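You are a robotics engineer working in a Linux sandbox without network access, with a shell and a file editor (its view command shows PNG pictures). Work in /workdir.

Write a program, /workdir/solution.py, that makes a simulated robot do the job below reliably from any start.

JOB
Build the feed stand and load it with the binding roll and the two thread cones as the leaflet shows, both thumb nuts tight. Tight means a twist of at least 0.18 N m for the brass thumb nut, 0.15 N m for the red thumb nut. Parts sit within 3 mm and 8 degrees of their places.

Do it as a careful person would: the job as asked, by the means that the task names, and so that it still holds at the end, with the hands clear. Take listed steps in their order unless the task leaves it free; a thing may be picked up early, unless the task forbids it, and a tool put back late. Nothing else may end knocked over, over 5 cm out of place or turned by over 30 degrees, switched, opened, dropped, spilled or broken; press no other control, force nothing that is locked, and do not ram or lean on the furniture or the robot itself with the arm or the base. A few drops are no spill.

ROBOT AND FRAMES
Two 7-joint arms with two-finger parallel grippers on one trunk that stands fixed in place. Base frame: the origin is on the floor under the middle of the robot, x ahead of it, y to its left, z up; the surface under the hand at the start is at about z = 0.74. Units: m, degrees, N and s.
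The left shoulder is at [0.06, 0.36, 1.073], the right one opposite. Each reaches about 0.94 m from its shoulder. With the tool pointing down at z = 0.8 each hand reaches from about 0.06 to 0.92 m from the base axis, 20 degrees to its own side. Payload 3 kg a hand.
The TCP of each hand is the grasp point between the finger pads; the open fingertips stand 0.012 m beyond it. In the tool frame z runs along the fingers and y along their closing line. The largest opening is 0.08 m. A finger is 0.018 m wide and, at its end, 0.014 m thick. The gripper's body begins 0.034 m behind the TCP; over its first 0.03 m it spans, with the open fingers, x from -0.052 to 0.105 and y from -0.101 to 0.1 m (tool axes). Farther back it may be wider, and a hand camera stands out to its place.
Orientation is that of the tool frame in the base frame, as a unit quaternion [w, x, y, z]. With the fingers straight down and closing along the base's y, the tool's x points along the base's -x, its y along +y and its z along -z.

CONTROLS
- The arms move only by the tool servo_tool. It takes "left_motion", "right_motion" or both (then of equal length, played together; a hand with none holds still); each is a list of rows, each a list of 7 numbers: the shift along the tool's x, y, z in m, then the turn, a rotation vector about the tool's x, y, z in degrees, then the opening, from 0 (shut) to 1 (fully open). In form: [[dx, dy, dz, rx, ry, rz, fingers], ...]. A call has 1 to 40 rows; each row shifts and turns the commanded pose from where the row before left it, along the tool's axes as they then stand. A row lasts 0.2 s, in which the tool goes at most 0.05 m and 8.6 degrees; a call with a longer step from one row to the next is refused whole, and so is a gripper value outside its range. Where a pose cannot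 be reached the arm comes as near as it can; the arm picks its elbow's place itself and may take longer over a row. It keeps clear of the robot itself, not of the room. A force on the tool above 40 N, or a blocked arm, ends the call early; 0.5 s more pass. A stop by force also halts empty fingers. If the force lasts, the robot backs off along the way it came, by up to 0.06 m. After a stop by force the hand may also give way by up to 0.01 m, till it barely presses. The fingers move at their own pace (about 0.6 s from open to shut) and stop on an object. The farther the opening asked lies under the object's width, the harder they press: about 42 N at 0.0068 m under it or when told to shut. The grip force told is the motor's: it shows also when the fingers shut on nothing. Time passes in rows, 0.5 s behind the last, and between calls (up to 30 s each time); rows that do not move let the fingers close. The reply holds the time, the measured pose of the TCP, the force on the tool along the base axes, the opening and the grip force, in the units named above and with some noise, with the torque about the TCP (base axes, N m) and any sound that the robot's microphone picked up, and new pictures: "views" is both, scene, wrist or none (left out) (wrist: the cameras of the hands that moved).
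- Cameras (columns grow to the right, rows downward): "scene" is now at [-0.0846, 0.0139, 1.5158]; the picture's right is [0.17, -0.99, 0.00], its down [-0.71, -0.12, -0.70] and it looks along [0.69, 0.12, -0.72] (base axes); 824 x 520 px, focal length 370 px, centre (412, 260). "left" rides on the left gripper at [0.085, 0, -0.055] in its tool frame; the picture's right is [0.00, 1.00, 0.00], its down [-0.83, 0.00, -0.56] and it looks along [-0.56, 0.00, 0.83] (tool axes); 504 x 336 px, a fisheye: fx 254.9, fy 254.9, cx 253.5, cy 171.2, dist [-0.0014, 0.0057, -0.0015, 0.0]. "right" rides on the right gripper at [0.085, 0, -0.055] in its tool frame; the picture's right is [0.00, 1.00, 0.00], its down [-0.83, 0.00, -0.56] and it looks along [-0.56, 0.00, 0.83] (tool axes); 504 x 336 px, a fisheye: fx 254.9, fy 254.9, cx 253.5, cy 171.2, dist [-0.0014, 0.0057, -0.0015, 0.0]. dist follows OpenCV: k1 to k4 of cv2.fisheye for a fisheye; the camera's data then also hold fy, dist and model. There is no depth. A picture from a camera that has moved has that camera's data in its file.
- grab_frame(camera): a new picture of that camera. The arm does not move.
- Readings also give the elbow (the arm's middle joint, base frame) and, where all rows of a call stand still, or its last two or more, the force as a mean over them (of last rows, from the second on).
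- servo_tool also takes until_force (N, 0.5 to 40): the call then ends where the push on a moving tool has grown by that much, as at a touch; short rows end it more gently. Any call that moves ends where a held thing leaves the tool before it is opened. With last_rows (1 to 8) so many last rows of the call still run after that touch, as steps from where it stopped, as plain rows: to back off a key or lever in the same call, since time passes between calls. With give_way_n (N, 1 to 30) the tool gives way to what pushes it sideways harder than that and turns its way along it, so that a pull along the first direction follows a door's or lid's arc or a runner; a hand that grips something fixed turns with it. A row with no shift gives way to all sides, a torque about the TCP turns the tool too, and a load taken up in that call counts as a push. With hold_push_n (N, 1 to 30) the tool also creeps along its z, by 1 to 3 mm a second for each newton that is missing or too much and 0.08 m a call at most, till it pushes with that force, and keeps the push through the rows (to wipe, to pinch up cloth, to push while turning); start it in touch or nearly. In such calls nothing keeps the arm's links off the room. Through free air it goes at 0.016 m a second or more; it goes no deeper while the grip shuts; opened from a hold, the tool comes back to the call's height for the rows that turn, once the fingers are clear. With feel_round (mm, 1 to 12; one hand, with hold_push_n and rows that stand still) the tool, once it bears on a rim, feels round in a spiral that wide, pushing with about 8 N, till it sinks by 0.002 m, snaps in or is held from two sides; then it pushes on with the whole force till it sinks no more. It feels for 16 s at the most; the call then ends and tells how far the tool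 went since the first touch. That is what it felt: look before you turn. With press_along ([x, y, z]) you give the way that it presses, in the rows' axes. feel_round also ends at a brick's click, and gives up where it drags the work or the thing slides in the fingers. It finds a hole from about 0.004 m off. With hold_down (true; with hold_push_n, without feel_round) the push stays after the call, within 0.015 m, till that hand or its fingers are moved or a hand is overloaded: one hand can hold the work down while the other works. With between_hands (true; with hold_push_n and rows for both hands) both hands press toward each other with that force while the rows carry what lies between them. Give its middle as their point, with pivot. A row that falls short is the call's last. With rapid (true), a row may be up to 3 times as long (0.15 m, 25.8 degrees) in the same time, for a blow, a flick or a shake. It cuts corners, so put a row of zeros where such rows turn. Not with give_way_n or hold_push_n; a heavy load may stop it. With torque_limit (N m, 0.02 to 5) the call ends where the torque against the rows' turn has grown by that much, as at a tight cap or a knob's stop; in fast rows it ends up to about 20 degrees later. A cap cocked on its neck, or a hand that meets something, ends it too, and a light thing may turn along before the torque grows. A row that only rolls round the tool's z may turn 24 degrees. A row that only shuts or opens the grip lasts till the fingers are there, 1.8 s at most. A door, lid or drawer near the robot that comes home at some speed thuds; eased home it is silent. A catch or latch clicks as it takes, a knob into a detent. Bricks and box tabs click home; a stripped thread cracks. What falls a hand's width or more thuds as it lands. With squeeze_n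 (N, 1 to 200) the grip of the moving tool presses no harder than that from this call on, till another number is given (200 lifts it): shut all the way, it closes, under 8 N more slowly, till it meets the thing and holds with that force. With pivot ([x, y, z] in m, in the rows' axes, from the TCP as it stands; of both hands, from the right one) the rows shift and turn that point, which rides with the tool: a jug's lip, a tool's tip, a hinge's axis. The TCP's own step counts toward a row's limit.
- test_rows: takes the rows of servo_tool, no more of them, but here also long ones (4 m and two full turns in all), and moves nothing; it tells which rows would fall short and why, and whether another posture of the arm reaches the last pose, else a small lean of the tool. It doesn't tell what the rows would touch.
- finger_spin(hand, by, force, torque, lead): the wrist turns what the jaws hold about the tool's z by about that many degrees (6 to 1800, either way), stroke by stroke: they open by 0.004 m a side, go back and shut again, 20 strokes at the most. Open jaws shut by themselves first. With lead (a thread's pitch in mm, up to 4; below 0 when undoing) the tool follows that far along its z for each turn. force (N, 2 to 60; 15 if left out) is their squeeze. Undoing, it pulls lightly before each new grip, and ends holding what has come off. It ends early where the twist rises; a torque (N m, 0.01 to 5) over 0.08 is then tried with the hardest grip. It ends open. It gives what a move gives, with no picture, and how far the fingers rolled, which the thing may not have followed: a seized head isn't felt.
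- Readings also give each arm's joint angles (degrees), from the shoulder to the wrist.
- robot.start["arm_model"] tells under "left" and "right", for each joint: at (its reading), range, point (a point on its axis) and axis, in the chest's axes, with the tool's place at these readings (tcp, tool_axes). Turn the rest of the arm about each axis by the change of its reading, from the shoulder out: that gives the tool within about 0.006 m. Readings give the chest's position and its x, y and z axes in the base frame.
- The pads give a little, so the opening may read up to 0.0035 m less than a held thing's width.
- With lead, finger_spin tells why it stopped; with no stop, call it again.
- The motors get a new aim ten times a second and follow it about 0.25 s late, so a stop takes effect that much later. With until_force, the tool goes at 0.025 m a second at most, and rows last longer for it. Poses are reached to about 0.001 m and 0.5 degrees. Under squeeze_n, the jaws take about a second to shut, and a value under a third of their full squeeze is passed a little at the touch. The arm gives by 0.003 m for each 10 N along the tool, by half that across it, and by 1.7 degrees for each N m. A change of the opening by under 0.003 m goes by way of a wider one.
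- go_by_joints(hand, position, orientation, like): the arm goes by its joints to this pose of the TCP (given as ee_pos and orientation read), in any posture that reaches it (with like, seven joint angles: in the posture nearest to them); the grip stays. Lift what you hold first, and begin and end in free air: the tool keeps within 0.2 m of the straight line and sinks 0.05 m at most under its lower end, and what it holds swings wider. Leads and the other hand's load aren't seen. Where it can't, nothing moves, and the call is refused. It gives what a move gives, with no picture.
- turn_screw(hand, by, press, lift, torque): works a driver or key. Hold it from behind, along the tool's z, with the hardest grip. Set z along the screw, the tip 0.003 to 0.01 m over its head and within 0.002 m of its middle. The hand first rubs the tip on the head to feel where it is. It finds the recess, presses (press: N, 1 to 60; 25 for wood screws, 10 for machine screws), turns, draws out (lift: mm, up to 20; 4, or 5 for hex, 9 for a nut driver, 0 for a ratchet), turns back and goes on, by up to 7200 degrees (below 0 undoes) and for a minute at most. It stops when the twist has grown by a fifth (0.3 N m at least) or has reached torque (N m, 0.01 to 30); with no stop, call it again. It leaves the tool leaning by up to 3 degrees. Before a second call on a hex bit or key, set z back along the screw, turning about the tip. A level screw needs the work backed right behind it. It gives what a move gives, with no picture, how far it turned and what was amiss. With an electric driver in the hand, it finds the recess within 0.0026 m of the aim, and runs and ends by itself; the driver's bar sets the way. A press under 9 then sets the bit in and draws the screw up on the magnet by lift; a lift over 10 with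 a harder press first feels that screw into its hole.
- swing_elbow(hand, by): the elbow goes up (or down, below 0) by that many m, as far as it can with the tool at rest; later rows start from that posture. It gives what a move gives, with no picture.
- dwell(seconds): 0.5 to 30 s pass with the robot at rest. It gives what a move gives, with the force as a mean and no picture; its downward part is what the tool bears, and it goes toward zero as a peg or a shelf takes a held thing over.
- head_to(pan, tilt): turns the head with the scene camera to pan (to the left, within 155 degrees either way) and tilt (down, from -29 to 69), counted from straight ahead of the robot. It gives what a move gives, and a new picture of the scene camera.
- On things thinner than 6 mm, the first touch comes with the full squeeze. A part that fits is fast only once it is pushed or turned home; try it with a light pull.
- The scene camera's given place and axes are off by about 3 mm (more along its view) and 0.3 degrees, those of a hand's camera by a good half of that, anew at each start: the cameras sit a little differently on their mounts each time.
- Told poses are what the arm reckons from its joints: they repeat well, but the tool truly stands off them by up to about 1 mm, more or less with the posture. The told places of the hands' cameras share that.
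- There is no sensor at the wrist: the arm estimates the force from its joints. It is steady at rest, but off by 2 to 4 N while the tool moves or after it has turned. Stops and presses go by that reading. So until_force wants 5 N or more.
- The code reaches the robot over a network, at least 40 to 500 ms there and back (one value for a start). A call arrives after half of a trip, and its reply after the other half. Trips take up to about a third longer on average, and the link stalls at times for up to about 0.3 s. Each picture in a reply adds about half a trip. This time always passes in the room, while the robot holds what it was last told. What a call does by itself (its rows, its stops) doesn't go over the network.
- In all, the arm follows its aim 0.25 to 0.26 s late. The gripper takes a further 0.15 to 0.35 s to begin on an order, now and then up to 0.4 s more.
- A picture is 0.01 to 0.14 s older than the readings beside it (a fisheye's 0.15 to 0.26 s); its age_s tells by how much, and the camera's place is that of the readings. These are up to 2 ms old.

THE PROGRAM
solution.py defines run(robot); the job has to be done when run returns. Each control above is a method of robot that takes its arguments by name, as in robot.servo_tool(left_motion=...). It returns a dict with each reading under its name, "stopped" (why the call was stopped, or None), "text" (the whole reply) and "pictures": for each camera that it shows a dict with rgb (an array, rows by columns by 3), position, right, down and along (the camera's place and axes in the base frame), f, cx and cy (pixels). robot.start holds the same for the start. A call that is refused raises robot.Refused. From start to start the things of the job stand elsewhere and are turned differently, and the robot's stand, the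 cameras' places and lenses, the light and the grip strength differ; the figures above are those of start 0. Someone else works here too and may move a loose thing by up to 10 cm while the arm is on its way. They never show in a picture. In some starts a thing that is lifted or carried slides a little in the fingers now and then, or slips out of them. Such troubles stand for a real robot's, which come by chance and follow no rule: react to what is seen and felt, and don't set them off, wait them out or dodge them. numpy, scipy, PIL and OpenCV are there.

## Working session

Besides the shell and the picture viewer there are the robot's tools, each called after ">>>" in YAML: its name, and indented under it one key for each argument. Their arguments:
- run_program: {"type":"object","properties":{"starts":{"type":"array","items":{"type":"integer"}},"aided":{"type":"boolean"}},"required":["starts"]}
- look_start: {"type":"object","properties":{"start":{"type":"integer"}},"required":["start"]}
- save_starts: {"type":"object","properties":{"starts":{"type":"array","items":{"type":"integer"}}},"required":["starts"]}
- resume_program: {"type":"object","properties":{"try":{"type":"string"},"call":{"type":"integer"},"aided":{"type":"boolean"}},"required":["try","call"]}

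Start 0 reads:
time_s: 0.0
left_ee_pos: [0.5553, 0.2414, 1.0779]
left_orientation: [0.0, 0.0, 1.0, 0.0]
left_ft_force: [0.0, 0.0, 0.0]
left_moment: [0.0, 0.0, 0.0]
left_opening: 0.0801
left_grasp_force: 0.1
left_joint angles: [6.7, -6.8, 6.6, 125.4, 0.9, 61.4, 12.8]
left_elbow: [0.102, 0.3459, 1.396]
right_ee_pos: [0.5558, -0.2599, 1.1029]
right_orientation: [-0.001, 0.0, 1.0, 0.0]
right_ft_force: [0.0, 0.0, 0.0]
right_moment: [0.0, 0.0, 0.0]
right_opening: 0.0801
right_grasp_force: 0.1
right_joint angles: [6.1, -8.5, 5.1, 123.5, 0.9, 65.1, 10.8]
right_elbow: [0.094, -0.349, 1.398]
chest position: [0.0001, 0.0001, 1.0731]
chest axes: [[1.0, 0.0, 0.0], [0.0, 1.0, 0.0], [0.0, 0.0, 1.0]]
head pan, tilt: [9.9, 45.8]
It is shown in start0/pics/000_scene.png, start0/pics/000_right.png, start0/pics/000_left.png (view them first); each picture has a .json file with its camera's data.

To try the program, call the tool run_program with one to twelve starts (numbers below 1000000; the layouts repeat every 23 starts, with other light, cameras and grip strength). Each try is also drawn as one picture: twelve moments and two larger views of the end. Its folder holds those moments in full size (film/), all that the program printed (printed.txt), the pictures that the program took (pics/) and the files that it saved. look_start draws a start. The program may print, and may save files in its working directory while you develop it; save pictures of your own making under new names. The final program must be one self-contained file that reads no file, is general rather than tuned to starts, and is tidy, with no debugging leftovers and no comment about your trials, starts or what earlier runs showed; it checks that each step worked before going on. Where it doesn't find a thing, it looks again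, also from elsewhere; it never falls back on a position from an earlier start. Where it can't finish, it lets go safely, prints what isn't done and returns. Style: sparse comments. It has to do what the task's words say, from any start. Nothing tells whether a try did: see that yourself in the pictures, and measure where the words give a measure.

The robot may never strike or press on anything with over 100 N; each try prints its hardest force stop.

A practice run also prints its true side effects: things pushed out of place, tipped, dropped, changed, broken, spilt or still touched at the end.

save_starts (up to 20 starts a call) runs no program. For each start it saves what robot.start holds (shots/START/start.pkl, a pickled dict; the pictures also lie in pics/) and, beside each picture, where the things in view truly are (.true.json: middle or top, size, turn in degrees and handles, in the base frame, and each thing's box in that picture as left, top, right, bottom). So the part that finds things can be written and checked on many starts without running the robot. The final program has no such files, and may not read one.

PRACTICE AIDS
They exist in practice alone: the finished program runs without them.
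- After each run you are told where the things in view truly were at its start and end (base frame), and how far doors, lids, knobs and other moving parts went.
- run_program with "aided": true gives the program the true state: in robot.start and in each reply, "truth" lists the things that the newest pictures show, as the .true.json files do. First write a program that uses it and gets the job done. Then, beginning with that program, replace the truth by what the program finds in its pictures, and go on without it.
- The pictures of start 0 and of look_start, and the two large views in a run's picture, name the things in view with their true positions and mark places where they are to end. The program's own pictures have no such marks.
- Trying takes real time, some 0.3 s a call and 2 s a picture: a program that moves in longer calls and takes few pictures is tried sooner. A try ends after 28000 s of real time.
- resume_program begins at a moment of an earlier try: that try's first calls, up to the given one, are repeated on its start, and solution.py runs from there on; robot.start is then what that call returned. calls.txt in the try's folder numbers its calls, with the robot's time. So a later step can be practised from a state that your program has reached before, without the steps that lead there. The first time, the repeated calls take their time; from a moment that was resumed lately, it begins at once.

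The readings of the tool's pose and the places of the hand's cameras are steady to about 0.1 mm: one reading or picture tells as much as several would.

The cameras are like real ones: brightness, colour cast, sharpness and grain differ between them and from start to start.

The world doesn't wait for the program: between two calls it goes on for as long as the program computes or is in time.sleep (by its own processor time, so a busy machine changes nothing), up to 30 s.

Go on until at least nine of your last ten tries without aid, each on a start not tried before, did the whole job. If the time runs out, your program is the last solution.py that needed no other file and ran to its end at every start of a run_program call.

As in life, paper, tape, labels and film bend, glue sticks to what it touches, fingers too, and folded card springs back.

```bash
cd /workdir; ls -laR . | head -50; cat start0/pics/*.json; nproc; free -g; python3 -V
```

```text
.:
total 16
drwxr-xr-x  4 agent agent 4096 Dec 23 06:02 .
drwxr-xr-x 22 root  root  4096 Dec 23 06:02 ..
drwxr-xr-x  2 agent agent 4096 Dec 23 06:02 pics
drwxr-xr-x  3 agent agent 4096 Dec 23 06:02 start0

./pics:
total 8
drwxr-xr-x 2 agent agent 4096 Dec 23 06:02 .
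drwxr-xr-x 4 agent agent 4096 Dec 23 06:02 ..

./start0:
total 12
drwxr-xr-x 3 agent agent 4096 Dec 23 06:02 .
drwxr-xr-x 4 agent agent 4096 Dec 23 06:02 ..
drwxr-xr-x 2 agent agent 4096 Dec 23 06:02 pics

./start0/pics:
total 1064
drwxr-xr-x 2 agent agent   4096 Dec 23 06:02 .
drwxr-xr-x 3 agent agent   4096 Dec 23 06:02 ..
-rw-r--r-- 1 agent agent    267 Jan  1  1970 000_left.json
-rw-r--r-- 1 agent agent 242865 Jan  1  1970 000_left.png
-rw-r--r-- 1 agent agent    267 Jan  1  1970 000_right.json
-rw-r--r-- 1 agent agent 280471 Jan  1  1970 000_right.png
-rw-r--r-- 1 agent agent    199 Jan  1  1970 000_scene.json
-rw-r--r-- 1 agent agent 538455 Jan  1  1970 000_scene.png
{"position": [0.4694, 0.242, 1.1338], "right": [0.001, 1.0, 0.0001], "down": [0.8262, -0.0009, 0.5634], "along": [0.5634, -0.0005, -0.8262], "f": 254.9, "cx": 253.5, "cy": 171.2, "fy": 254.9, "dist": [-0.0014, 0.0057, -0.0015, 0.0], "model": "fisheye", "age_s": 0.26}{"position": [0.4696, -0.2597, 1.1582], "right": [0.002, 1.0, 0.0007], "down": [0.827, -0.002, 0.5622], "along": [0.5622, -0.0005, -0.827], "f": 254.9, "cx": 253.5, "cy": 171.2, "fy": 254.9, "dist": [-0.0014, 0.0057, -0.0015, 0.0], "model": "fisheye", "age_s": 0.182}{"position": [-0.0846, 0.0139, 1.5158], "right": [0.1719, -0.9851, 0.0], "down": [-0.7068, -0.1233, -0.6966], "along": [0.6863, 0.1197, -0.7174], "f": 369.8, "cx": 412.0, "cy": 260.0, "age_s": 0.038}2
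               total        used        free      shared  buff/cache   available
Mem:               3           0           3           0           0           3
Swap:              0           0           0
Python 3.13.15
```

View /workdir/start0/pics/000_scene.png

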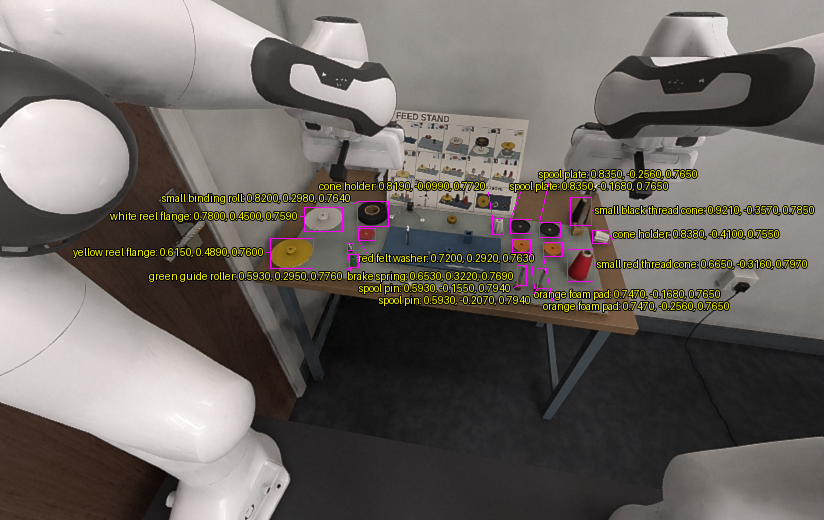

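View /workdir/start0/pics/000_right.png

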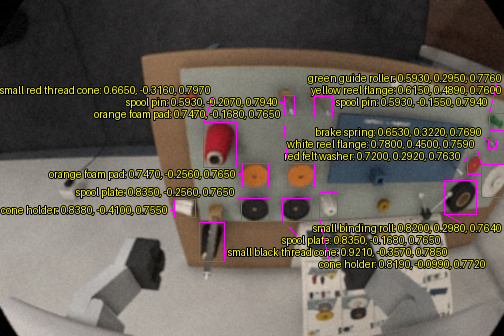

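View /workdir/start0/pics/000_left.png

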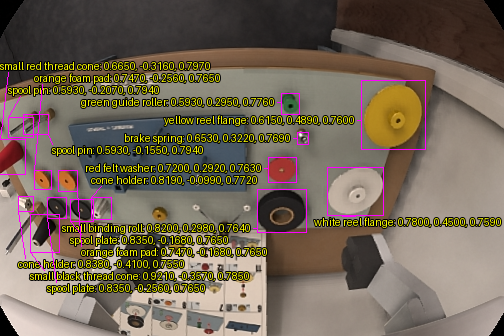

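>>> save_starts:
  starts: [0,1,2,3,4,5,6,7,8,9,10,11,12,13,14,15,16,17,18,19]

```text
shots/0: start.pkl, pics/000_scene.true.json, pics/000_right.true.json, pics/000_left.true.json
shots/1: start.pkl, pics/000_scene.true.json, pics/000_right.true.json, pics/000_left.true.json
shots/2: start.pkl, pics/000_scene.true.json, pics/000_right.true.json, pics/000_left.true.json
shots/3: start.pkl, pics/000_scene.true.json, pics/000_right.true.json, pics/000_left.true.json
shots/4: start.pkl, pics/000_scene.true.json, pics/000_right.true.json, pics/000_left.true.json
shots/5: start.pkl, pics/000_scene.true.json, pics/000_right.true.json, pics/000_left.true.json
shots/6: start.pkl, pics/000_scene.true.json, pics/000_right.true.json, pics/000_left.true.json
shots/7: start.pkl, pics/000_scene.true.json, pics/000_right.true.json, pics/000_left.true.json
shots/8: start.pkl, pics/000_scene.true.json, pics/000_right.true.json, pics/000_left.true.json
shots/9: start.pkl, pics/000_scene.true.json, pics/000_right.true.json, pics/000_left.true.json
shots/10: start.pkl, pics/000_scene.true.json, pics/000_right.true.json, pics/000_left.true.json
shots/11: start.pkl, pics/000_scene.true.json, pics/000_right.true.json, pics/000_left.true.json
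shots/12: start.pkl, pics/000_scene.true.json, pics/000_right.true.json, pics/000_left.true.json
shots/13: start.pkl, pics/000_scene.true.json, pics/000_right.true.json, pics/000_left.true.json
shots/14: start.pkl, pics/000_scene.true.json, pics/000_right.true.json, pics/000_left.true.json
shots/15: start.pkl, pics/000_scene.true.json, pics/000_right.true.json, pics/000_left.true.json
shots/16: start.pkl, pics/000_scene.true.json, pics/000_right.true.json, pics/000_left.true.json
shots/17: start.pkl, pics/000_scene.true.json, pics/000_right.true.json, pics/000_left.true.json
shots/18: start.pkl, pics/000_scene.true.json, pics/000_right.true.json, pics/000_left.true.json
shots/19: start.pkl, pics/000_scene.true.json, pics/000_right.true.json, pics/000_left.true.json
```

>>> save_starts:
  starts: [20,21,22]

```text
shots/20: start.pkl, pics/000_scene.true.json, pics/000_right.true.json, pics/000_left.true.json
shots/21: start.pkl, pics/000_scene.true.json, pics/000_right.true.json, pics/000_left.true.json
shots/22: start.pkl, pics/000_scene.true.json, pics/000_right.true.json, pics/000_left.true.json
```

```bash
cd /workdir; ls shots/0 shots/0/pics; cat shots/0/pics/000_scene.true.json; echo; cat shots/0/pics/000_left.true.json; echo; python3 -c "
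import pickle
s=pickle.load(open('shots/0/start.pkl','rb'))
for k,v in s.items():
    if k=='pictures':
        for c,p in v.items(): print(c,{a:(b if a!='rgb' else b.shape) for a,b in p.items()})
    else: print(k,':',v)
"; pip list 2>/dev/null
```

```text
shots/0:
pics
start.pkl

shots/0/pics:
000_left.json
000_left.png
000_left.true.json
000_right.json
000_right.png
000_right.true.json
000_scene.json
000_scene.png
000_scene.true.json
{"time_s": 0.0, "things": [{"name": "red felt washer", "centre": [0.72, 0.292, 0.763], "size": [0.05, 0.05, 0.004], "yaw": -90.0, "tilt": 0, "foot_top_z": [0.761, 0.765], "box": [358, 228, 375, 240]}, {"name": "white reel flange", "centre": [0.78, 0.45, 0.759], "size": [0.12, 0.12, 0.015], "yaw": 119.0, "tilt": 0, "foot_top_z": [0.752, 0.767], "box": [304, 207, 342, 231]}, {"name": "small binding roll", "centre": [0.82, 0.298, 0.764], "size": [0.096, 0.096, 0.025], "yaw": -90.0, "tilt": 0, "foot_top_z": [0.752, 0.777], "box": [357, 201, 388, 226]}, {"name": "yellow reel flange", "centre": [0.615, 0.489, 0.76], "size": [0.12, 0.12, 0.017], "yaw": 170.0, "tilt": 0, "foot_top_z": [0.752, 0.769], "box": [270, 238, 313, 268]}, {"name": "brake spring", "centre": [0.653, 0.322, 0.769], "size": [0.016, 0.016, 0.016], "yaw": -90.0, "tilt": 0, "foot_top_z": [0.761, 0.777], "box": [347, 243, 353, 250]}, {"name": "green guide roller", "centre": [0.593, 0.295, 0.776], "size": [0.022, 0.022, 0.03], "yaw": -90.0, "tilt": 0, "foot_top_z": [0.761, 0.791], "box": [349, 254, 358, 267]}, {"name": "spool pin", "centre": [0.593, -0.155, 0.794], "size": [0.008, 0.008, 0.084], "yaw": -90.0, "tilt": 0, "foot_top_z": [0.752, 0.836], "box": [517, 265, 526, 285]}, {"name": "spool plate", "centre": [0.835, -0.168, 0.765], "size": [0.06, 0.06, 0.008], "yaw": -90.0, "tilt":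 0, "foot_top_z": [0.761, 0.769], "box": [510, 219, 531, 233]}, {"name": "orange foam pad", "centre": [0.747, -0.168, 0.765], "size": [0.051, 0.051, 0.008], "yaw": -90.0, "tilt": 0, "foot_top_z": [0.761, 0.769], "box": [512, 239, 530, 252]}, {"name": "cone holder", "centre": [0.838, -0.41, 0.755], "size": [0.035, 0.035, 0.04], "yaw": -167.0, "tilt": 96, "foot_top_z": [0.731, 0.778], "box": [592, 230, 609, 243]}, {"name": "small black thread cone", "centre": [0.921, -0.357, 0.785], "size": [0.052, 0.052, 0.09], "yaw": -27.0, "tilt": 0, "foot_top_z": [0.74, 0.83], "box": [570, 197, 591, 225]}, {"name": "spool pin", "centre": [0.593, -0.207, 0.794], "size": [0.008, 0.008, 0.084], "yaw": -90.0, "tilt": 0, "foot_top_z": [0.752, 0.836], "box": [537, 268, 547, 288]}, {"name": "spool plate", "centre": [0.835, -0.256, 0.765], "size": [0.06, 0.06, 0.008], "yaw": -90.0, "tilt": 0, "foot_top_z": [0.761, 0.769], "box": [539, 222, 560, 237]}, {"name": "orange foam pad", "centre": [0.747, -0.256, 0.765], "size": [0.051, 0.051, 0.008], "yaw": -90.0, "tilt": 0, "foot_top_z": [0.761, 0.769], "box": [543, 242, 562, 256]}, {"name": "cone holder", "centre": [0.819, -0.099, 0.772], "size": [0.035, 0.035, 0.04], "yaw": 46.0, "tilt": 0, "foot_top_z": [0.752, 0.792], "box": [492, 218, 503, 234]}, {"name": "small red thread cone", "centre": [0.665, -0.316, 0.797], "size": [0.052, 0.052, 0.09], "yaw": 133.0, "tilt": 0, "foot_top_z": [0.752, 0.842], "box": [567, 249, 593, 281]}]}
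{"time_s": 0.0, "things": [{"name": "red felt washer", "centre": [0.72, 0.292, 0.763], "size": [0.05, 0.05, 0.004], "yaw": -90.0, "tilt": 0, "foot_top_z": [0.761, 0.765], "box": [268, 157, 296, 182]}, {"name": "white reel flange", "centre": [0.78, 0.45, 0.759], "size": [0.12, 0.12, 0.015], "yaw": 119.0, "tilt": 0, "foot_top_z": [0.752, 0.767], "box": [327, 167, 383, 215]}, {"name": "small binding roll", "centre": [0.82, 0.298, 0.764], "size": [0.096, 0.096, 0.025], "yaw": -90.0, "tilt": 0, "foot_top_z": [0.752, 0.777], "box": [257, 189, 306, 232]}, {"name": "yellow reel flange", "centre": [0.615, 0.489, 0.76], "size": [0.12, 0.12, 0.017], "yaw": 170.0, "tilt": 0, "foot_top_z": [0.752, 0.769], "box": [361, 80, 425, 149]}, {"name": "brake spring", "centre": [0.653, 0.322, 0.769], "size": [0.016, 0.016, 0.016], "yaw": -90.0, "tilt": 0, "foot_top_z": [0.761, 0.777], "box": [297, 132, 308, 144]}, {"name": "green guide roller", "centre": [0.593, 0.295, 0.776], "size": [0.022, 0.022, 0.03], "yaw": -90.0, "tilt": 0, "foot_top_z": [0.761, 0.791], "box": [281, 93, 299, 114]}, {"name": "spool pin", "centre": [0.593, -0.155, 0.794], "size": [0.008, 0.008, 0.084], "yaw": -90.0, "tilt": 0, "foot_top_z": [0.752, 0.836], "box": [23, 114, 48, 134]}, {"name": "spool plate", "centre": [0.835, -0.168, 0.765], "size": [0.06, 0.06, 0.008], "yaw": -90.0, "tilt": 0, "foot_top_z": [0.761, 0.769], "box": [70, 199, 93, 221]}, {"name": "orange foam pad", "centre": [0.747, -0.168, 0.765], "size": [0.051, 0.051, 0.008], "yaw": -90.0, "tilt": 0, "foot_top_z": [0.761, 0.769], "box": [58, 170, 77, 191]}, {"name": "cone holder", "centre": [0.838, -0.41, 0.755], "size": [0.035, 0.035, 0.04], "yaw": -167.0, "tilt": 96, "foot_top_z": [0.731, 0.778], "box": [18, 196, 33, 211]}, {"name": "small black thread cone",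 "centre": [0.921, -0.357, 0.785], "size": [0.052, 0.052, 0.09], "yaw": -27.0, "tilt": 0, "foot_top_z": [0.74, 0.83], "box": [30, 214, 59, 252]}, {"name": "spool pin", "centre": [0.593, -0.207, 0.794], "size": [0.008, 0.008, 0.084], "yaw": -90.0, "tilt": 0, "foot_top_z": [0.752, 0.836], "box": [8, 117, 33, 137]}, {"name": "spool plate", "centre": [0.835, -0.256, 0.765], "size": [0.06, 0.06, 0.008], "yaw": -90.0, "tilt": 0, "foot_top_z": [0.761, 0.769], "box": [47, 197, 66, 218]}, {"name": "orange foam pad", "centre": [0.747, -0.256, 0.765], "size": [0.051, 0.051, 0.008], "yaw": -90.0, "tilt": 0, "foot_top_z": [0.761, 0.769], "box": [34, 170, 51, 189]}, {"name": "cone holder", "centre": [0.819, -0.099, 0.772], "size": [0.035, 0.035, 0.04], "yaw": 46.0, "tilt": 0, "foot_top_z": [0.752, 0.792], "box": [91, 197, 111, 219]}, {"name": "small red thread cone", "centre": [0.665, -0.316, 0.797], "size": [0.052, 0.052, 0.09], "yaw": 133.0, "tilt": 0, "foot_top_z": [0.752, 0.842], "box": [-9, 139, 25, 174]}]}
stopped : None
text : time_s: 0.0
left_ee_pos: [0.5553, 0.2414, 1.0779]
left_orientation: [0.0, 0.0, 1.0, 0.0]
left_ft_force: [0.0, 0.0, 0.0]
left_moment: [0.0, 0.0, 0.0]
left_opening: 0.0801
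left_grasp_force: 0.1
left_joint angles: [6.7, -6.8, 6.6, 125.4, 0.9, 61.4, 12.8]
left_elbow: [0.102, 0.3459, 1.396]
right_ee_pos: [0.5558, -0.2599, 1.1029]
right_orientation: [-0.001, 0.0, 1.0, 0.0]
right_ft_force: [0.0, 0.0, 0.0]
right_moment: [0.0, 0.0, 0.0]
right_opening: 0.0801
right_grasp_force: 0.1
right_joint angles: [6.1, -8.5, 5.1, 123.5, 0.9, 65.1, 10.8]
right_elbow: [0.094, -0.349, 1.398]
chest position: [0.0001, 0.0001, 1.0731]
chest axes: [[1.0, 0.0, 0.0], [0.0, 1.0, 0.0], [0.0, 0.0, 1.0]]
head pan, tilt: [9.9, 45.8]
time_s : 0.0
left_ee_pos : [0.5553, 0.2414, 1.0779]
left_orientation : [0.0, 0.0, 1.0, 0.0]
left_ft_force : [0.0, 0.0, 0.0]
left_moment : [0.0, 0.0, 0.0]
left_opening : 0.0801
left_grasp_force : 0.1
left_joint angles : [6.7, -6.8, 6.6, 125.4, 0.9, 61.4, 12.8]
left_elbow : [0.102, 0.3459, 1.396]
right_ee_pos : [0.5558, -0.2599, 1.1029]
right_orientation : [-0.001, 0.0, 1.0, 0.0]
right_ft_force : [0.0, 0.0, 0.0]
right_moment : [0.0, 0.0, 0.0]
right_opening : 0.0801
right_grasp_force : 0.1
right_joint angles : [6.1, -8.5, 5.1, 123.5, 0.9, 65.1, 10.8]
right_elbow : [0.094, -0.349, 1.398]
chest position : [0.0001, 0.0001, 1.0731]
chest axes : [[1.0, 0.0, 0.0], [0.0, 1.0, 0.0], [0.0, 0.0, 1.0]]
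head pan, tilt : [9.9, 45.8]
scene {'position': array([-0.0846,  0.0139,  1.5158]), 'right': array([ 0.1719, -0.9851,  0.    ]), 'down': array([-0.7068, -0.1233, -0.6966]), 'along': array([ 0.6863,  0.1197, -0.7174]), 'f': 369.8, 'cx': 412.0, 'cy': 260.0, 'age_s': 0.038, 'rgb': (520, 824, 3)}
right {'position': array([ 0.4696, -0.2597,  1.1582]), 'right': array([2.e-03, 1.e+00, 7.e-04]), 'down': array([ 0.827 , -0.002 ,  0.5622]), 'along': array([ 5.622e-01, -5.000e-04, -8.270e-01]), 'f': 254.9, 'cx': 253.5, 'cy': 171.2, 'fy': 254.9, 'dist': array([-0.0014,  0.0057, -0.0015,  0.    ]), 'model': 'fisheye', 'age_s': 0.182, 'rgb': (336, 504, 3)}
left {'position': array([0.4694, 0.242 , 1.1338]), 'right': array([1.e-03, 1.e+00, 1.e-04]), 'down': array([ 0.8262, -0.0009,  0.5634]), 'along': array([ 5.634e-01, -5.000e-04, -8.262e-01]), 'f': 254.9, 'cx': 253.5, 'cy': 171.2, 'fy': 254.9, 'dist': array([-0.0014,  0.0057, -0.0015,  0.    ]), 'model': 'fisheye', 'age_s': 0.26, 'rgb': (336, 504, 3)}
arm_model : {'left': {'at': [6.66, -6.81, 6.59, 125.38, 0.89, 61.4, 12.8], 'range': [[-164.0, 164.0], [-99.0, 99.0], [-164.0, 164.0], [6.0, 174.0], [-164.0, 164.0], [-33.0, 179.0], [-209.0, 119.0]], 'point': [[0.06, 0.36, 0.0], [0.06, 0.36, 0.0], [0.0228, 0.3643, 0.3138], [0.1025, 0.3455, 0.3235], [0.4695, 0.2609, 0.212], [0.4695, 0.2609, 0.212], [0.5553, 0.2414, 0.105]], 'axis': [[0.0, 0.0, -1.0], [0.116, 0.9932, 0.0], [0.1178, -0.0138, -0.9929], [0.2285, 0.9735, 0.0136], [-0.8561, 0.1943, 0.4788], [0.2213, 0.9752, 0.0], [0.0001, 0.0, 1.0]], 'slides': [False, False, False, False, False, False, False], 'tcp': [0.5553, 0.2414, 0.005], 'tool_axes': [[-1.0, -0.0002, 0.0001], [-0.0002, 1.0, 0.0], [-0.0001, 0.0, -1.0]]}, 'right': {'at': [6.1, -8.49, 5.06, 123.47, 0.85, 65.06, 10.79], 'range':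 [[-164.0, 164.0], [-99.0, 99.0], [-164.0, 164.0], [6.0, 174.0], [-164.0, 164.0], [-33.0, 179.0], [-209.0, 119.0]], 'point': [[0.06, -0.36, 0.0], [0.06, -0.36, 0.0], [0.0136, -0.365, 0.3125], [0.0937, -0.3491, 0.3247], [0.4696, -0.2764, 0.237], [0.4696, -0.2764, 0.237], [0.5559, -0.26, 0.1299]], 'axis': [[0.0, 0.0, 1.0], [-0.1063, 0.9943, 0.0], [-0.1468, -0.0157, 0.989], [-0.1926, 0.9812, -0.013], [0.8903, 0.1692, -0.4228], [-0.1865, 0.9825, 0.0005], [-0.0014, 0.0002, -1.0]], 'slides': [False, False, False, False, False, False, False], 'tcp': [0.5557, -0.26, 0.0299], 'tool_axes': [[-1.0, 0.0007, 0.0014], [0.0007, 1.0, 0.0002], [-0.0014, 0.0002, -1.0]]}}
```

View /workdir/shots/0/pics/000_scene.png

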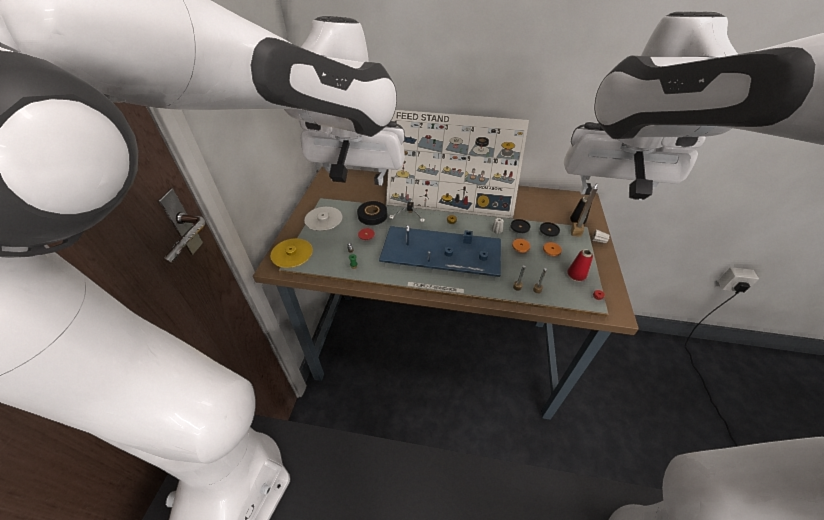

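```bash
cd /workdir; python3 -c "
import json
for s in range(23):
    th={}
    L=[]
    for c in ['scene','left','right']:
        for t in json.load(open(f'shots/{s}/pics/000_{c}.true.json'))['things']:
            k=(t['name'],tuple(t['centre']))
            if k not in th: th[k]=t
    print('---',s,len(th))
    if s<3:
      for k,t in th.items(): print(' ',t['name'],t['centre'],t['size'],t['yaw'],t['tilt'],t['foot_top_z'],{a:b for a,b in t.items() if a not in ('name','centre','size','yaw','tilt','foot_top_z','box')})
    else:
      print('; '.join(f\"{t['name'].split()[-2][:3]}{t['name'].split()[-1]} {t['centre'][0]:.2f},{t['centre'][1]:.2f},{t['foot_top_z'][0]:.3f}\"+(f\" T{t['tilt']}\" if t['tilt'] else '') for t in th.values()))
"
python3 -c "
from PIL import Image
W=Image.new('RGB',(3*640,4*360))
for i in range(12):
    im=Image.open(f'shots/{i}/pics/000_scene.png')
    W.paste(im.crop((212,90,682,354)).resize((640,360),Image.LANCZOS),((i%3)*640,(i//3)*360))
W.save('pics/ov0.png')
"
```

```text
--- 0 16
  red felt washer [0.72, 0.292, 0.763] [0.05, 0.05, 0.004] -90.0 0 [0.761, 0.765] {}
  white reel flange [0.78, 0.45, 0.759] [0.12, 0.12, 0.015] 119.0 0 [0.752, 0.767] {}
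  small binding roll [0.82, 0.298, 0.764] [0.096, 0.096, 0.025] -90.0 0 [0.752, 0.777] {}
  yellow reel flange [0.615, 0.489, 0.76] [0.12, 0.12, 0.017] 170.0 0 [0.752, 0.769] {}
  brake spring [0.653, 0.322, 0.769] [0.016, 0.016, 0.016] -90.0 0 [0.761, 0.777] {}
  green guide roller [0.593, 0.295, 0.776] [0.022, 0.022, 0.03] -90.0 0 [0.761, 0.791] {}
  spool pin [0.593, -0.155, 0.794] [0.008, 0.008, 0.084] -90.0 0 [0.752, 0.836] {}
  spool plate [0.835, -0.168, 0.765] [0.06, 0.06, 0.008] -90.0 0 [0.761, 0.769] {}
  orange foam pad [0.747, -0.168, 0.765] [0.051, 0.051, 0.008] -90.0 0 [0.761, 0.769] {}
  cone holder [0.838, -0.41, 0.755] [0.035, 0.035, 0.04] -167.0 96 [0.731, 0.778] {}
  small black thread cone [0.921, -0.357, 0.785] [0.052, 0.052, 0.09] -27.0 0 [0.74, 0.83] {}
  spool pin [0.593, -0.207, 0.794] [0.008, 0.008, 0.084] -90.0 0 [0.752, 0.836] {}
  spool plate [0.835, -0.256, 0.765] [0.06, 0.06, 0.008] -90.0 0 [0.761, 0.769] {}
  orange foam pad [0.747, -0.256, 0.765] [0.051, 0.051, 0.008] -90.0 0 [0.761, 0.769] {}
  cone holder [0.819, -0.099, 0.772] [0.035, 0.035, 0.04] 46.0 0 [0.752, 0.792] {}
  small red thread cone [0.665, -0.316, 0.797] [0.052, 0.052, 0.09] 133.0 0 [0.752, 0.842] {}
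--- 1 16
  red felt washer [0.72, 0.292, 0.763] [0.05, 0.05, 0.004] -90.0 0 [0.761, 0.765] {}
  white reel flange [0.79, 0.485, 0.759] [0.12, 0.12, 0.015] 2.0 0 [0.752, 0.767] {}
  small binding roll [0.82, 0.298, 0.764] [0.096, 0.096, 0.025] -90.0 0 [0.752, 0.777] {}
  yellow reel flange [0.638, 0.502, 0.76] [0.12, 0.12, 0.017] -101.0 12 [0.738, 0.783] {}
  brake spring [0.653, 0.322, 0.769] [0.016, 0.016, 0.016] -90.0 0 [0.761, 0.777] {}
  green guide roller [0.593, 0.295, 0.776] [0.022, 0.022, 0.03] -90.0 0 [0.761, 0.791] {}
  spool pin [0.593, -0.155, 0.794] [0.008, 0.008, 0.084] -90.0 0 [0.752, 0.836] {}
  spool plate [0.835, -0.168, 0.765] [0.06, 0.06, 0.008] -90.0 0 [0.761, 0.769] {}
  orange foam pad [0.747, -0.168, 0.765] [0.051, 0.051, 0.008] -90.0 0 [0.761, 0.769] {}
  cone holder [0.555, 0.027, 0.772] [0.035, 0.035, 0.04] 144.0 0 [0.752, 0.792] {}
  small black thread cone [0.777, -0.366, 0.797] [0.052, 0.052, 0.09] 75.0 0 [0.752, 0.842] {}
  spool pin [0.593, -0.207, 0.794] [0.008, 0.008, 0.084] -90.0 0 [0.752, 0.836] {}
  spool plate [0.835, -0.256, 0.765] [0.06, 0.06, 0.008] -90.0 0 [0.761, 0.769] {}
  orange foam pad [0.747, -0.256, 0.765] [0.051, 0.051, 0.008] -90.0 0 [0.761, 0.769] {}
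  cone holder [0.648, -0.335, 0.772] [0.035, 0.035, 0.04] 135.0 0 [0.752, 0.792] {}
  small red thread cone [0.655, -0.42, 0.785] [0.052, 0.052, 0.09] 126.0 0 [0.74, 0.83] {}
--- 2 16
  red felt washer [0.72, 0.242, 0.763] [0.05, 0.05, 0.004] -90.0 0 [0.761, 0.765] {}
  white reel flange [0.841, 0.456, 0.758] [0.12, 0.12, 0.015] 81.0 11 [0.738, 0.779] {}
  small binding roll [0.82, 0.248, 0.764] [0.096, 0.096, 0.025] -90.0 0 [0.752, 0.777] {}
  yellow reel flange [0.65, 0.388, 0.76] [0.12, 0.12, 0.017] 5.0 0 [0.752, 0.769] {}
  brake spring [0.653, 0.272, 0.769] [0.016, 0.016, 0.016] -90.0 0 [0.761, 0.777] {}
  green guide roller [0.593, 0.245, 0.776] [0.022, 0.022, 0.03] -90.0 0 [0.761, 0.791] {}
  spool pin [0.593, -0.205, 0.794] [0.008, 0.008, 0.084] -90.0 0 [0.752, 0.836] {}
  spool plate [0.835, -0.218, 0.765] [0.06, 0.06, 0.008] -90.0 0 [0.761, 0.769] {}
  orange foam pad [0.747, -0.218, 0.765] [0.051, 0.051, 0.008] -90.0 0 [0.761, 0.769] {}
  cone holder [0.597, -0.384, 0.772] [0.035, 0.035, 0.04] 160.0 0 [0.752, 0.792] {}
  small black thread cone [0.563, -0.15, 0.797] [0.052, 0.052, 0.09] 33.0 0 [0.752, 0.842] {}
  spool pin [0.593, -0.257, 0.794] [0.008, 0.008, 0.084] -90.0 0 [0.752, 0.836] {}
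  spool plate [0.835, -0.306, 0.765] [0.06, 0.06, 0.008] -90.0 0 [0.761, 0.769] {}
  orange foam pad [0.747, -0.306, 0.765] [0.051, 0.051, 0.008] -90.0 0 [0.761, 0.769] {}
  cone holder [0.597, -0.455, 0.76] [0.035, 0.035, 0.04] -24.0 0 [0.74, 0.78] {}
  small red thread cone [0.697, -0.471, 0.785] [0.052, 0.052, 0.09] -172.0 0 [0.74, 0.83] {}
--- 3 16
felwasher 0.72,0.34,0.761; reeflange 0.84,0.51,0.752; binroll 0.82,0.35,0.752; reeflange 0.66,0.51,0.752; braspring 0.65,0.37,0.761; guiroller 0.59,0.34,0.761; spopin 0.59,-0.10,0.752; spoplate 0.83,-0.12,0.761; foapad 0.75,-0.12,0.761; conholder 0.91,-0.14,0.740; thrcone 0.84,-0.36,0.740; spopin 0.59,-0.16,0.752; spoplate 0.83,-0.21,0.761; foapad 0.75,-0.21,0.761; conholder 0.69,-0.31,0.752; thrcone 0.76,-0.29,0.752
--- 4 16
felwasher 0.72,0.34,0.761; reeflange 0.80,0.47,0.752; binroll 0.82,0.35,0.752; reeflange 0.63,0.52,0.752; braspring 0.65,0.37,0.761; guiroller 0.59,0.34,0.761; spopin 0.59,-0.10,0.752; spoplate 0.83,-0.12,0.761; foapad 0.75,-0.12,0.761; conholder 0.93,-0.14,0.740; thrcone 0.66,-0.36,0.740; spopin 0.59,-0.16,0.752; spoplate 0.83,-0.21,0.761; foapad 0.75,-0.21,0.761; conholder 0.56,-0.21,0.752; thrcone 0.76,-0.36,0.740
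--- 5 16
felwasher 0.72,0.29,0.761; reeflange 0.80,0.48,0.752; binroll 0.88,0.34,0.752; reeflange 0.60,0.45,0.752; braspring 0.65,0.32,0.761; guiroller 0.59,0.29,0.761; spopin 0.59,-0.15,0.752; spoplate 0.83,-0.17,0.761; foapad 0.75,-0.17,0.761; conholder 0.57,-0.26,0.752; thrcone 0.70,-0.36,0.752; spopin 0.59,-0.21,0.752; spoplate 0.83,-0.26,0.761; foapad 0.75,-0.26,0.761; conholder 0.64,-0.16,0.752; thrcone 0.79,-0.37,0.752
--- 6 16
felwasher 0.72,0.24,0.761; reeflange 0.75,0.43,0.752; binroll 0.82,0.25,0.752; reeflange 0.59,0.36,0.752; braspring 0.65,0.27,0.761; guiroller 0.59,0.24,0.761; spopin 0.59,-0.20,0.752; spoplate 0.83,-0.22,0.761; foapad 0.75,-0.22,0.761; conholder 0.83,-0.01,0.752; thrcone 0.63,-0.43,0.752; spopin 0.59,-0.26,0.752; spoplate 0.83,-0.31,0.761; foapad 0.75,-0.31,0.761; conholder 0.86,-0.47,0.740; thrcone 0.68,-0.24,0.752
--- 7 16
felwasher 0.72,0.29,0.761; reeflange 0.81,0.45,0.752; binroll 0.82,0.30,0.752; reeflange 0.59,0.45,0.752; braspring 0.65,0.32,0.761; guiroller 0.59,0.29,0.761; spopin 0.59,-0.15,0.752; spoplate 0.83,-0.17,0.761; foapad 0.75,-0.17,0.761; conholder 0.93,-0.27,0.740; thrcone 0.91,-0.20,0.740; spopin 0.59,-0.21,0.752; spoplate 0.83,-0.26,0.761; foapad 0.75,-0.26,0.761; conholder 0.78,-0.33,0.752; thrcone 0.70,-0.42,0.740
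--- 8 16
felwasher 0.72,0.29,0.761; reeflange 0.89,0.47,0.735 T12; binroll 0.82,0.30,0.752; reeflange 0.73,0.47,0.752; braspring 0.65,0.32,0.761; guiroller 0.59,0.29,0.761; spopin 0.59,-0.15,0.752; spoplate 0.83,-0.17,0.761; foapad 0.75,-0.17,0.761; conholder 0.84,-0.03,0.752; thrcone 0.59,-0.26,0.752; spopin 0.59,-0.21,0.752; spoplate 0.83,-0.26,0.761; foapad 0.75,-0.26,0.761; conholder 0.80,-0.34,0.752; thrcone 0.75,-0.42,0.740
--- 9 16
felwasher 0.72,0.29,0.761; reeflange 0.81,0.51,0.738 T10; binroll 0.82,0.30,0.752; reeflange 0.58,0.49,0.752; braspring 0.65,0.32,0.761; guiroller 0.59,0.29,0.761; spopin 0.59,-0.15,0.752; spoplate 0.83,-0.17,0.761; foapad 0.75,-0.17,0.761; conholder 0.55,-0.01,0.752; thrcone 0.65,-0.38,0.752; spopin 0.59,-0.21,0.752; spoplate 0.83,-0.26,0.761; foapad 0.75,-0.26,0.761; conholder 0.82,-0.10,0.752; thrcone 0.77,-0.37,0.752
--- 10 16
felwasher 0.72,0.24,0.761; reeflange 0.83,0.46,0.736 T10; binroll 0.82,0.25,0.752; reeflange 0.61,0.39,0.752; braspring 0.65,0.27,0.761; guiroller 0.59,0.24,0.761; spopin 0.59,-0.20,0.752; spoplate 0.83,-0.22,0.761; foapad 0.75,-0.22,0.761; conholder 0.76,-0.45,0.740; thrcone 0.67,-0.42,0.752; spopin 0.59,-0.26,0.752; spoplate 0.83,-0.31,0.761; foapad 0.75,-0.31,0.761; conholder 0.58,-0.43,0.752; thrcone 0.94,-0.35,0.740
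--- 11 16
felwasher 0.72,0.29,0.761; reeflange 0.84,0.45,0.752; binroll 0.82,0.30,0.752; reeflange 0.65,0.49,0.752; braspring 0.65,0.32,0.761; guiroller 0.59,0.29,0.761; spopin 0.59,-0.15,0.752; spoplate 0.83,-0.17,0.761; foapad 0.75,-0.17,0.761; conholder 0.57,0.02,0.752; thrcone 0.68,-0.41,0.740; spopin 0.59,-0.21,0.752; spoplate 0.83,-0.26,0.761; foapad 0.75,-0.26,0.761; conholder 0.87,-0.43,0.740; thrcone 0.65,-0.32,0.752
--- 12 16
felwasher 0.72,0.29,0.761; reeflange 0.88,0.43,0.752; binroll 0.82,0.30,0.752; reeflange 0.60,0.48,0.752; braspring 0.65,0.32,0.761; guiroller 0.59,0.29,0.761; spopin 0.59,-0.15,0.752; spoplate 0.83,-0.17,0.761; foapad 0.75,-0.17,0.761; conholder 0.56,-0.05,0.752; thrcone 0.61,-0.35,0.752; spopin 0.59,-0.21,0.752; spoplate 0.83,-0.26,0.761; foapad 0.75,-0.26,0.761; conholder 0.94,-0.36,0.740; thrcone 0.75,-0.41,0.740
--- 13 16
felwasher 0.72,0.29,0.761; reeflange 0.79,0.47,0.752; binroll 0.82,0.30,0.752; reeflange 0.61,0.51,0.735 T11; braspring 0.65,0.32,0.761; guiroller 0.59,0.29,0.761; spopin 0.59,-0.15,0.752; spoplate 0.83,-0.17,0.761; foapad 0.75,-0.17,0.761; conholder 0.90,-0.20,0.739 T24; thrcone 0.61,-0.36,0.752; spopin 0.59,-0.21,0.752; spoplate 0.83,-0.26,0.761; foapad 0.75,-0.26,0.761; conholder 0.82,-0.42,0.740; thrcone 0.79,-0.33,0.752
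--- 14 16
felwasher 0.72,0.29,0.761; reeflange 0.87,0.49,0.752; binroll 0.82,0.30,0.752; reeflange 0.60,0.50,0.752; braspring 0.65,0.32,0.761; guiroller 0.59,0.29,0.761; spopin 0.59,-0.15,0.752; spoplate 0.83,-0.17,0.761; foapad 0.75,-0.17,0.761; conholder 0.67,-0.22,0.752; thrcone 0.68,-0.38,0.752; spopin 0.59,-0.21,0.752; spoplate 0.83,-0.26,0.761; foapad 0.75,-0.26,0.761; conholder 0.56,-0.25,0.752; thrcone 0.57,-0.32,0.752
--- 15 16
felwasher 0.72,0.29,0.761; reeflange 0.79,0.47,0.752; binroll 0.82,0.30,0.752; reeflange 0.64,0.45,0.752; braspring 0.65,0.32,0.761; guiroller 0.59,0.29,0.761; spopin 0.59,-0.15,0.752; spoplate 0.83,-0.17,0.761; foapad 0.75,-0.17,0.761; conholder 0.58,-0.02,0.752; thrcone 0.57,-0.37,0.752; spopin 0.59,-0.21,0.752; spoplate 0.83,-0.26,0.761; foapad 0.75,-0.26,0.761; conholder 0.92,-0.39,0.728 T96; thrcone 0.67,-0.19,0.752
--- 16 16
felwasher 0.72,0.34,0.761; reeflange 0.81,0.54,0.752; binroll 0.82,0.35,0.752; reeflange 0.62,0.50,0.752; braspring 0.65,0.37,0.761; guiroller 0.59,0.34,0.761; spopin 0.59,-0.10,0.752; spoplate 0.83,-0.12,0.761; foapad 0.75,-0.12,0.761; conholder 0.63,-0.33,0.752; thrcone 0.93,-0.19,0.740; spopin 0.59,-0.16,0.752; spoplate 0.83,-0.21,0.761; foapad 0.75,-0.21,0.761; conholder 0.66,-0.26,0.752; thrcone 0.56,-0.23,0.752
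--- 17 16
felwasher 0.72,0.29,0.761; reeflange 0.84,0.51,0.736 T11; binroll 0.82,0.30,0.752; reeflange 0.65,0.42,0.752; braspring 0.65,0.32,0.761; guiroller 0.59,0.29,0.761; spopin 0.59,-0.15,0.752; spoplate 0.83,-0.17,0.761; foapad 0.75,-0.17,0.761; conholder 0.68,-0.27,0.752; thrcone 0.92,-0.30,0.740; spopin 0.59,-0.21,0.752; spoplate 0.83,-0.26,0.761; foapad 0.75,-0.26,0.761; conholder 0.61,-0.35,0.752; thrcone 0.78,-0.42,0.740
--- 18 16
felwasher 0.72,0.29,0.761; reeflange 0.86,0.45,0.752; binroll 0.82,0.30,0.752; reeflange 0.60,0.47,0.752; braspring 0.65,0.32,0.761; guiroller 0.59,0.29,0.761; spopin 0.59,-0.15,0.752; spoplate 0.83,-0.17,0.761; foapad 0.75,-0.17,0.761; conholder 0.85,-0.09,0.752; thrcone 0.83,-0.42,0.740; spopin 0.59,-0.21,0.752; spoplate 0.83,-0.26,0.761; foapad 0.75,-0.26,0.761; conholder 0.92,-0.35,0.731 T96; thrcone 0.68,-0.38,0.752
--- 19 16
felwasher 0.72,0.34,0.761; reeflange 0.86,0.50,0.752; binroll 0.82,0.35,0.752; reeflange 0.59,0.49,0.752; braspring 0.65,0.37,0.761; guiroller 0.59,0.34,0.761; spopin 0.59,-0.10,0.752; spoplate 0.83,-0.12,0.761; foapad 0.75,-0.12,0.761; conholder 0.56,-0.03,0.752; thrcone 0.86,-0.37,0.740; spopin 0.59,-0.16,0.752; spoplate 0.83,-0.21,0.761; foapad 0.75,-0.21,0.761; conholder 0.74,-0.30,0.752; thrcone 0.66,-0.37,0.740
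--- 20 16
felwasher 0.72,0.24,0.761; reeflange 0.84,0.44,0.752; binroll 0.82,0.25,0.752; reeflange 0.61,0.41,0.752; braspring 0.65,0.27,0.761; guiroller 0.59,0.24,0.761; spopin 0.59,-0.20,0.752; spoplate 0.83,-0.22,0.761; foapad 0.75,-0.22,0.761; conholder 0.81,-0.11,0.752; thrcone 0.66,-0.21,0.752; spopin 0.59,-0.26,0.752; spoplate 0.83,-0.31,0.761; foapad 0.75,-0.31,0.761; conholder 0.93,-0.37,0.740; thrcone 0.89,-0.47,0.740
--- 21 16
felwasher 0.72,0.29,0.761; reeflange 0.83,0.49,0.752; binroll 0.82,0.30,0.752; reeflange 0.60,0.44,0.752; braspring 0.65,0.32,0.761; guiroller 0.59,0.29,0.761; spopin 0.59,-0.15,0.752; spoplate 0.83,-0.17,0.761; foapad 0.75,-0.17,0.761; conholder 0.93,-0.30,0.740; thrcone 0.58,-0.29,0.752; spopin 0.59,-0.21,0.752; spoplate 0.83,-0.26,0.761; foapad 0.75,-0.26,0.761; conholder 0.56,-0.05,0.752; thrcone 0.81,-0.41,0.740
--- 22 16
felwasher 0.72,0.29,0.761; reeflange 0.87,0.48,0.752; binroll 0.82,0.30,0.752; reeflange 0.63,0.49,0.752; braspring 0.65,0.32,0.761; guiroller 0.59,0.29,0.761; spopin 0.59,-0.15,0.752; spoplate 0.83,-0.17,0.761; foapad 0.75,-0.17,0.761; conholder 0.57,0.06,0.752; thrcone 0.56,-0.31,0.752; spopin 0.59,-0.21,0.752; spoplate 0.83,-0.26,0.761; foapad 0.75,-0.26,0.761; conholder 0.94,-0.34,0.740; thrcone 0.67,-0.41,0.740
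```

View /workdir/pics/ov0.png

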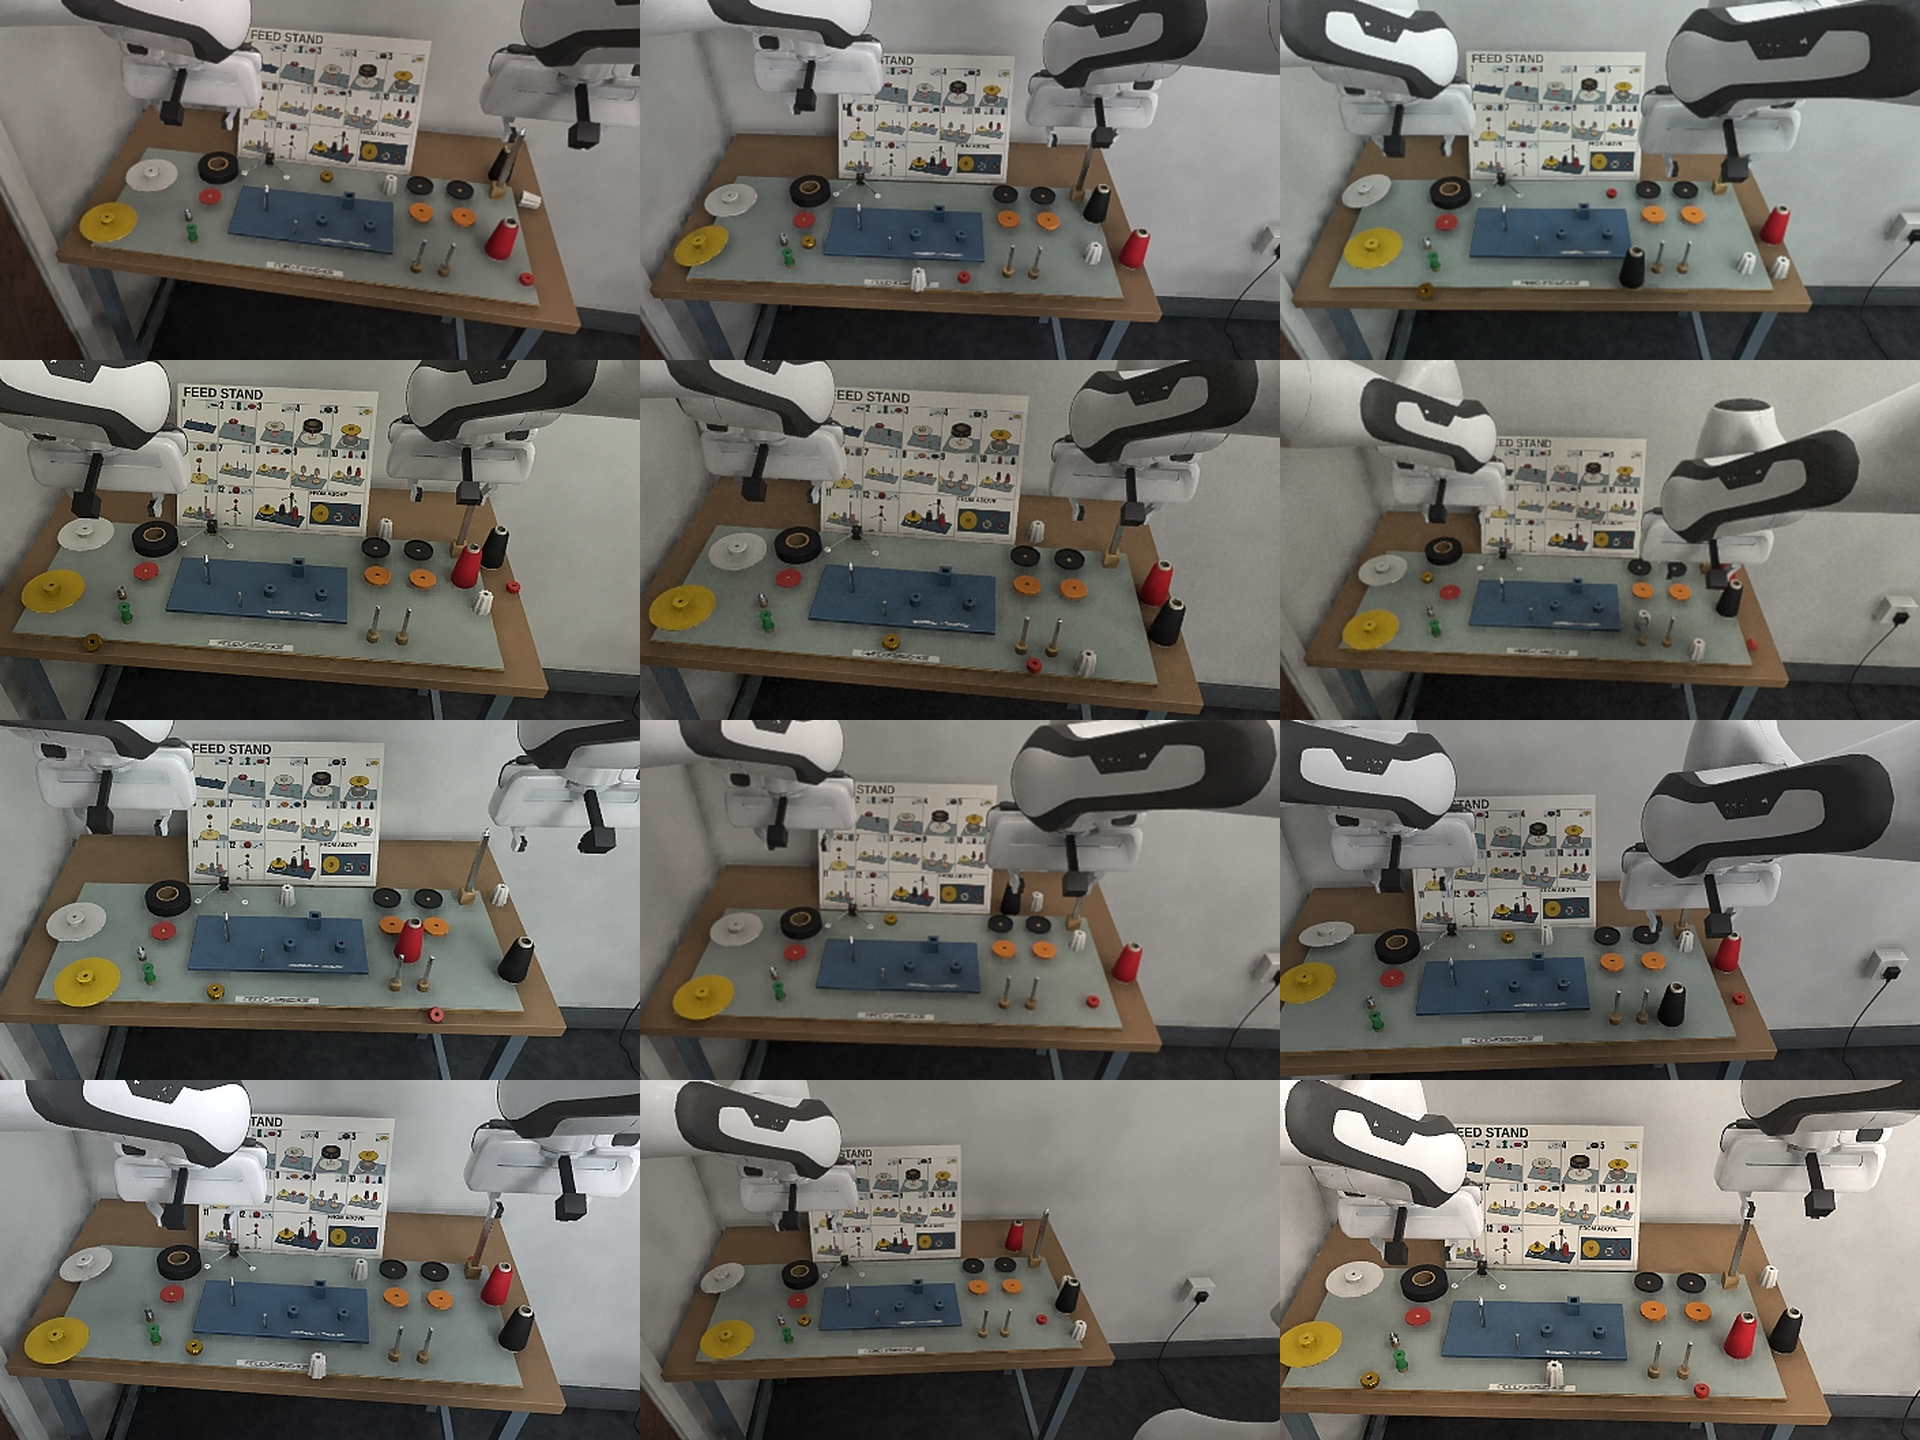

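>>> look_start:
  start: 3

```text
time_s: 0.0
left_ee_pos: [0.5227, 0.2761, 1.0679]
left_orientation: [0.001, 0.0, 1.0, 0.0]
left_ft_force: [0.0, 0.0, 0.0]
left_moment: [0.0, 0.0, 0.0]
left_opening: 0.0799
left_grasp_force: 0.0
left_joint angles: [5.1, -13.0, 4.9, 133.6, 1.3, 59.3, 9.2]
left_elbow: [0.068, 0.3519, 1.399]
right_ee_pos: [0.6533, -0.1885, 1.0255]
right_orientation: [0.0, 0.0, 1.0, 0.0]
right_ft_force: [0.0, 0.0, 0.0]
right_moment: [0.0, 0.0, 0.0]
right_opening: 0.0799
right_grasp_force: 0.1
right_joint angles: [11.9, 14.3, 4.6, 106.6, -1.3, 59.1, 17.0]
right_elbow: [0.213, -0.3209, 1.3591]
chest position: [0.0002, 0.0001, 1.0729]
chest axes: [[1.0, 0.0, 0.0], [0.0, 1.0, 0.0], [0.0, 0.0, 1.0]]
head pan, tilt: [5.8, 44.4]
pictures: runs/003_start3/pics/000_scene.png, runs/003_start3/pics/000_right.png, runs/003_start3/pics/000_left.png
```

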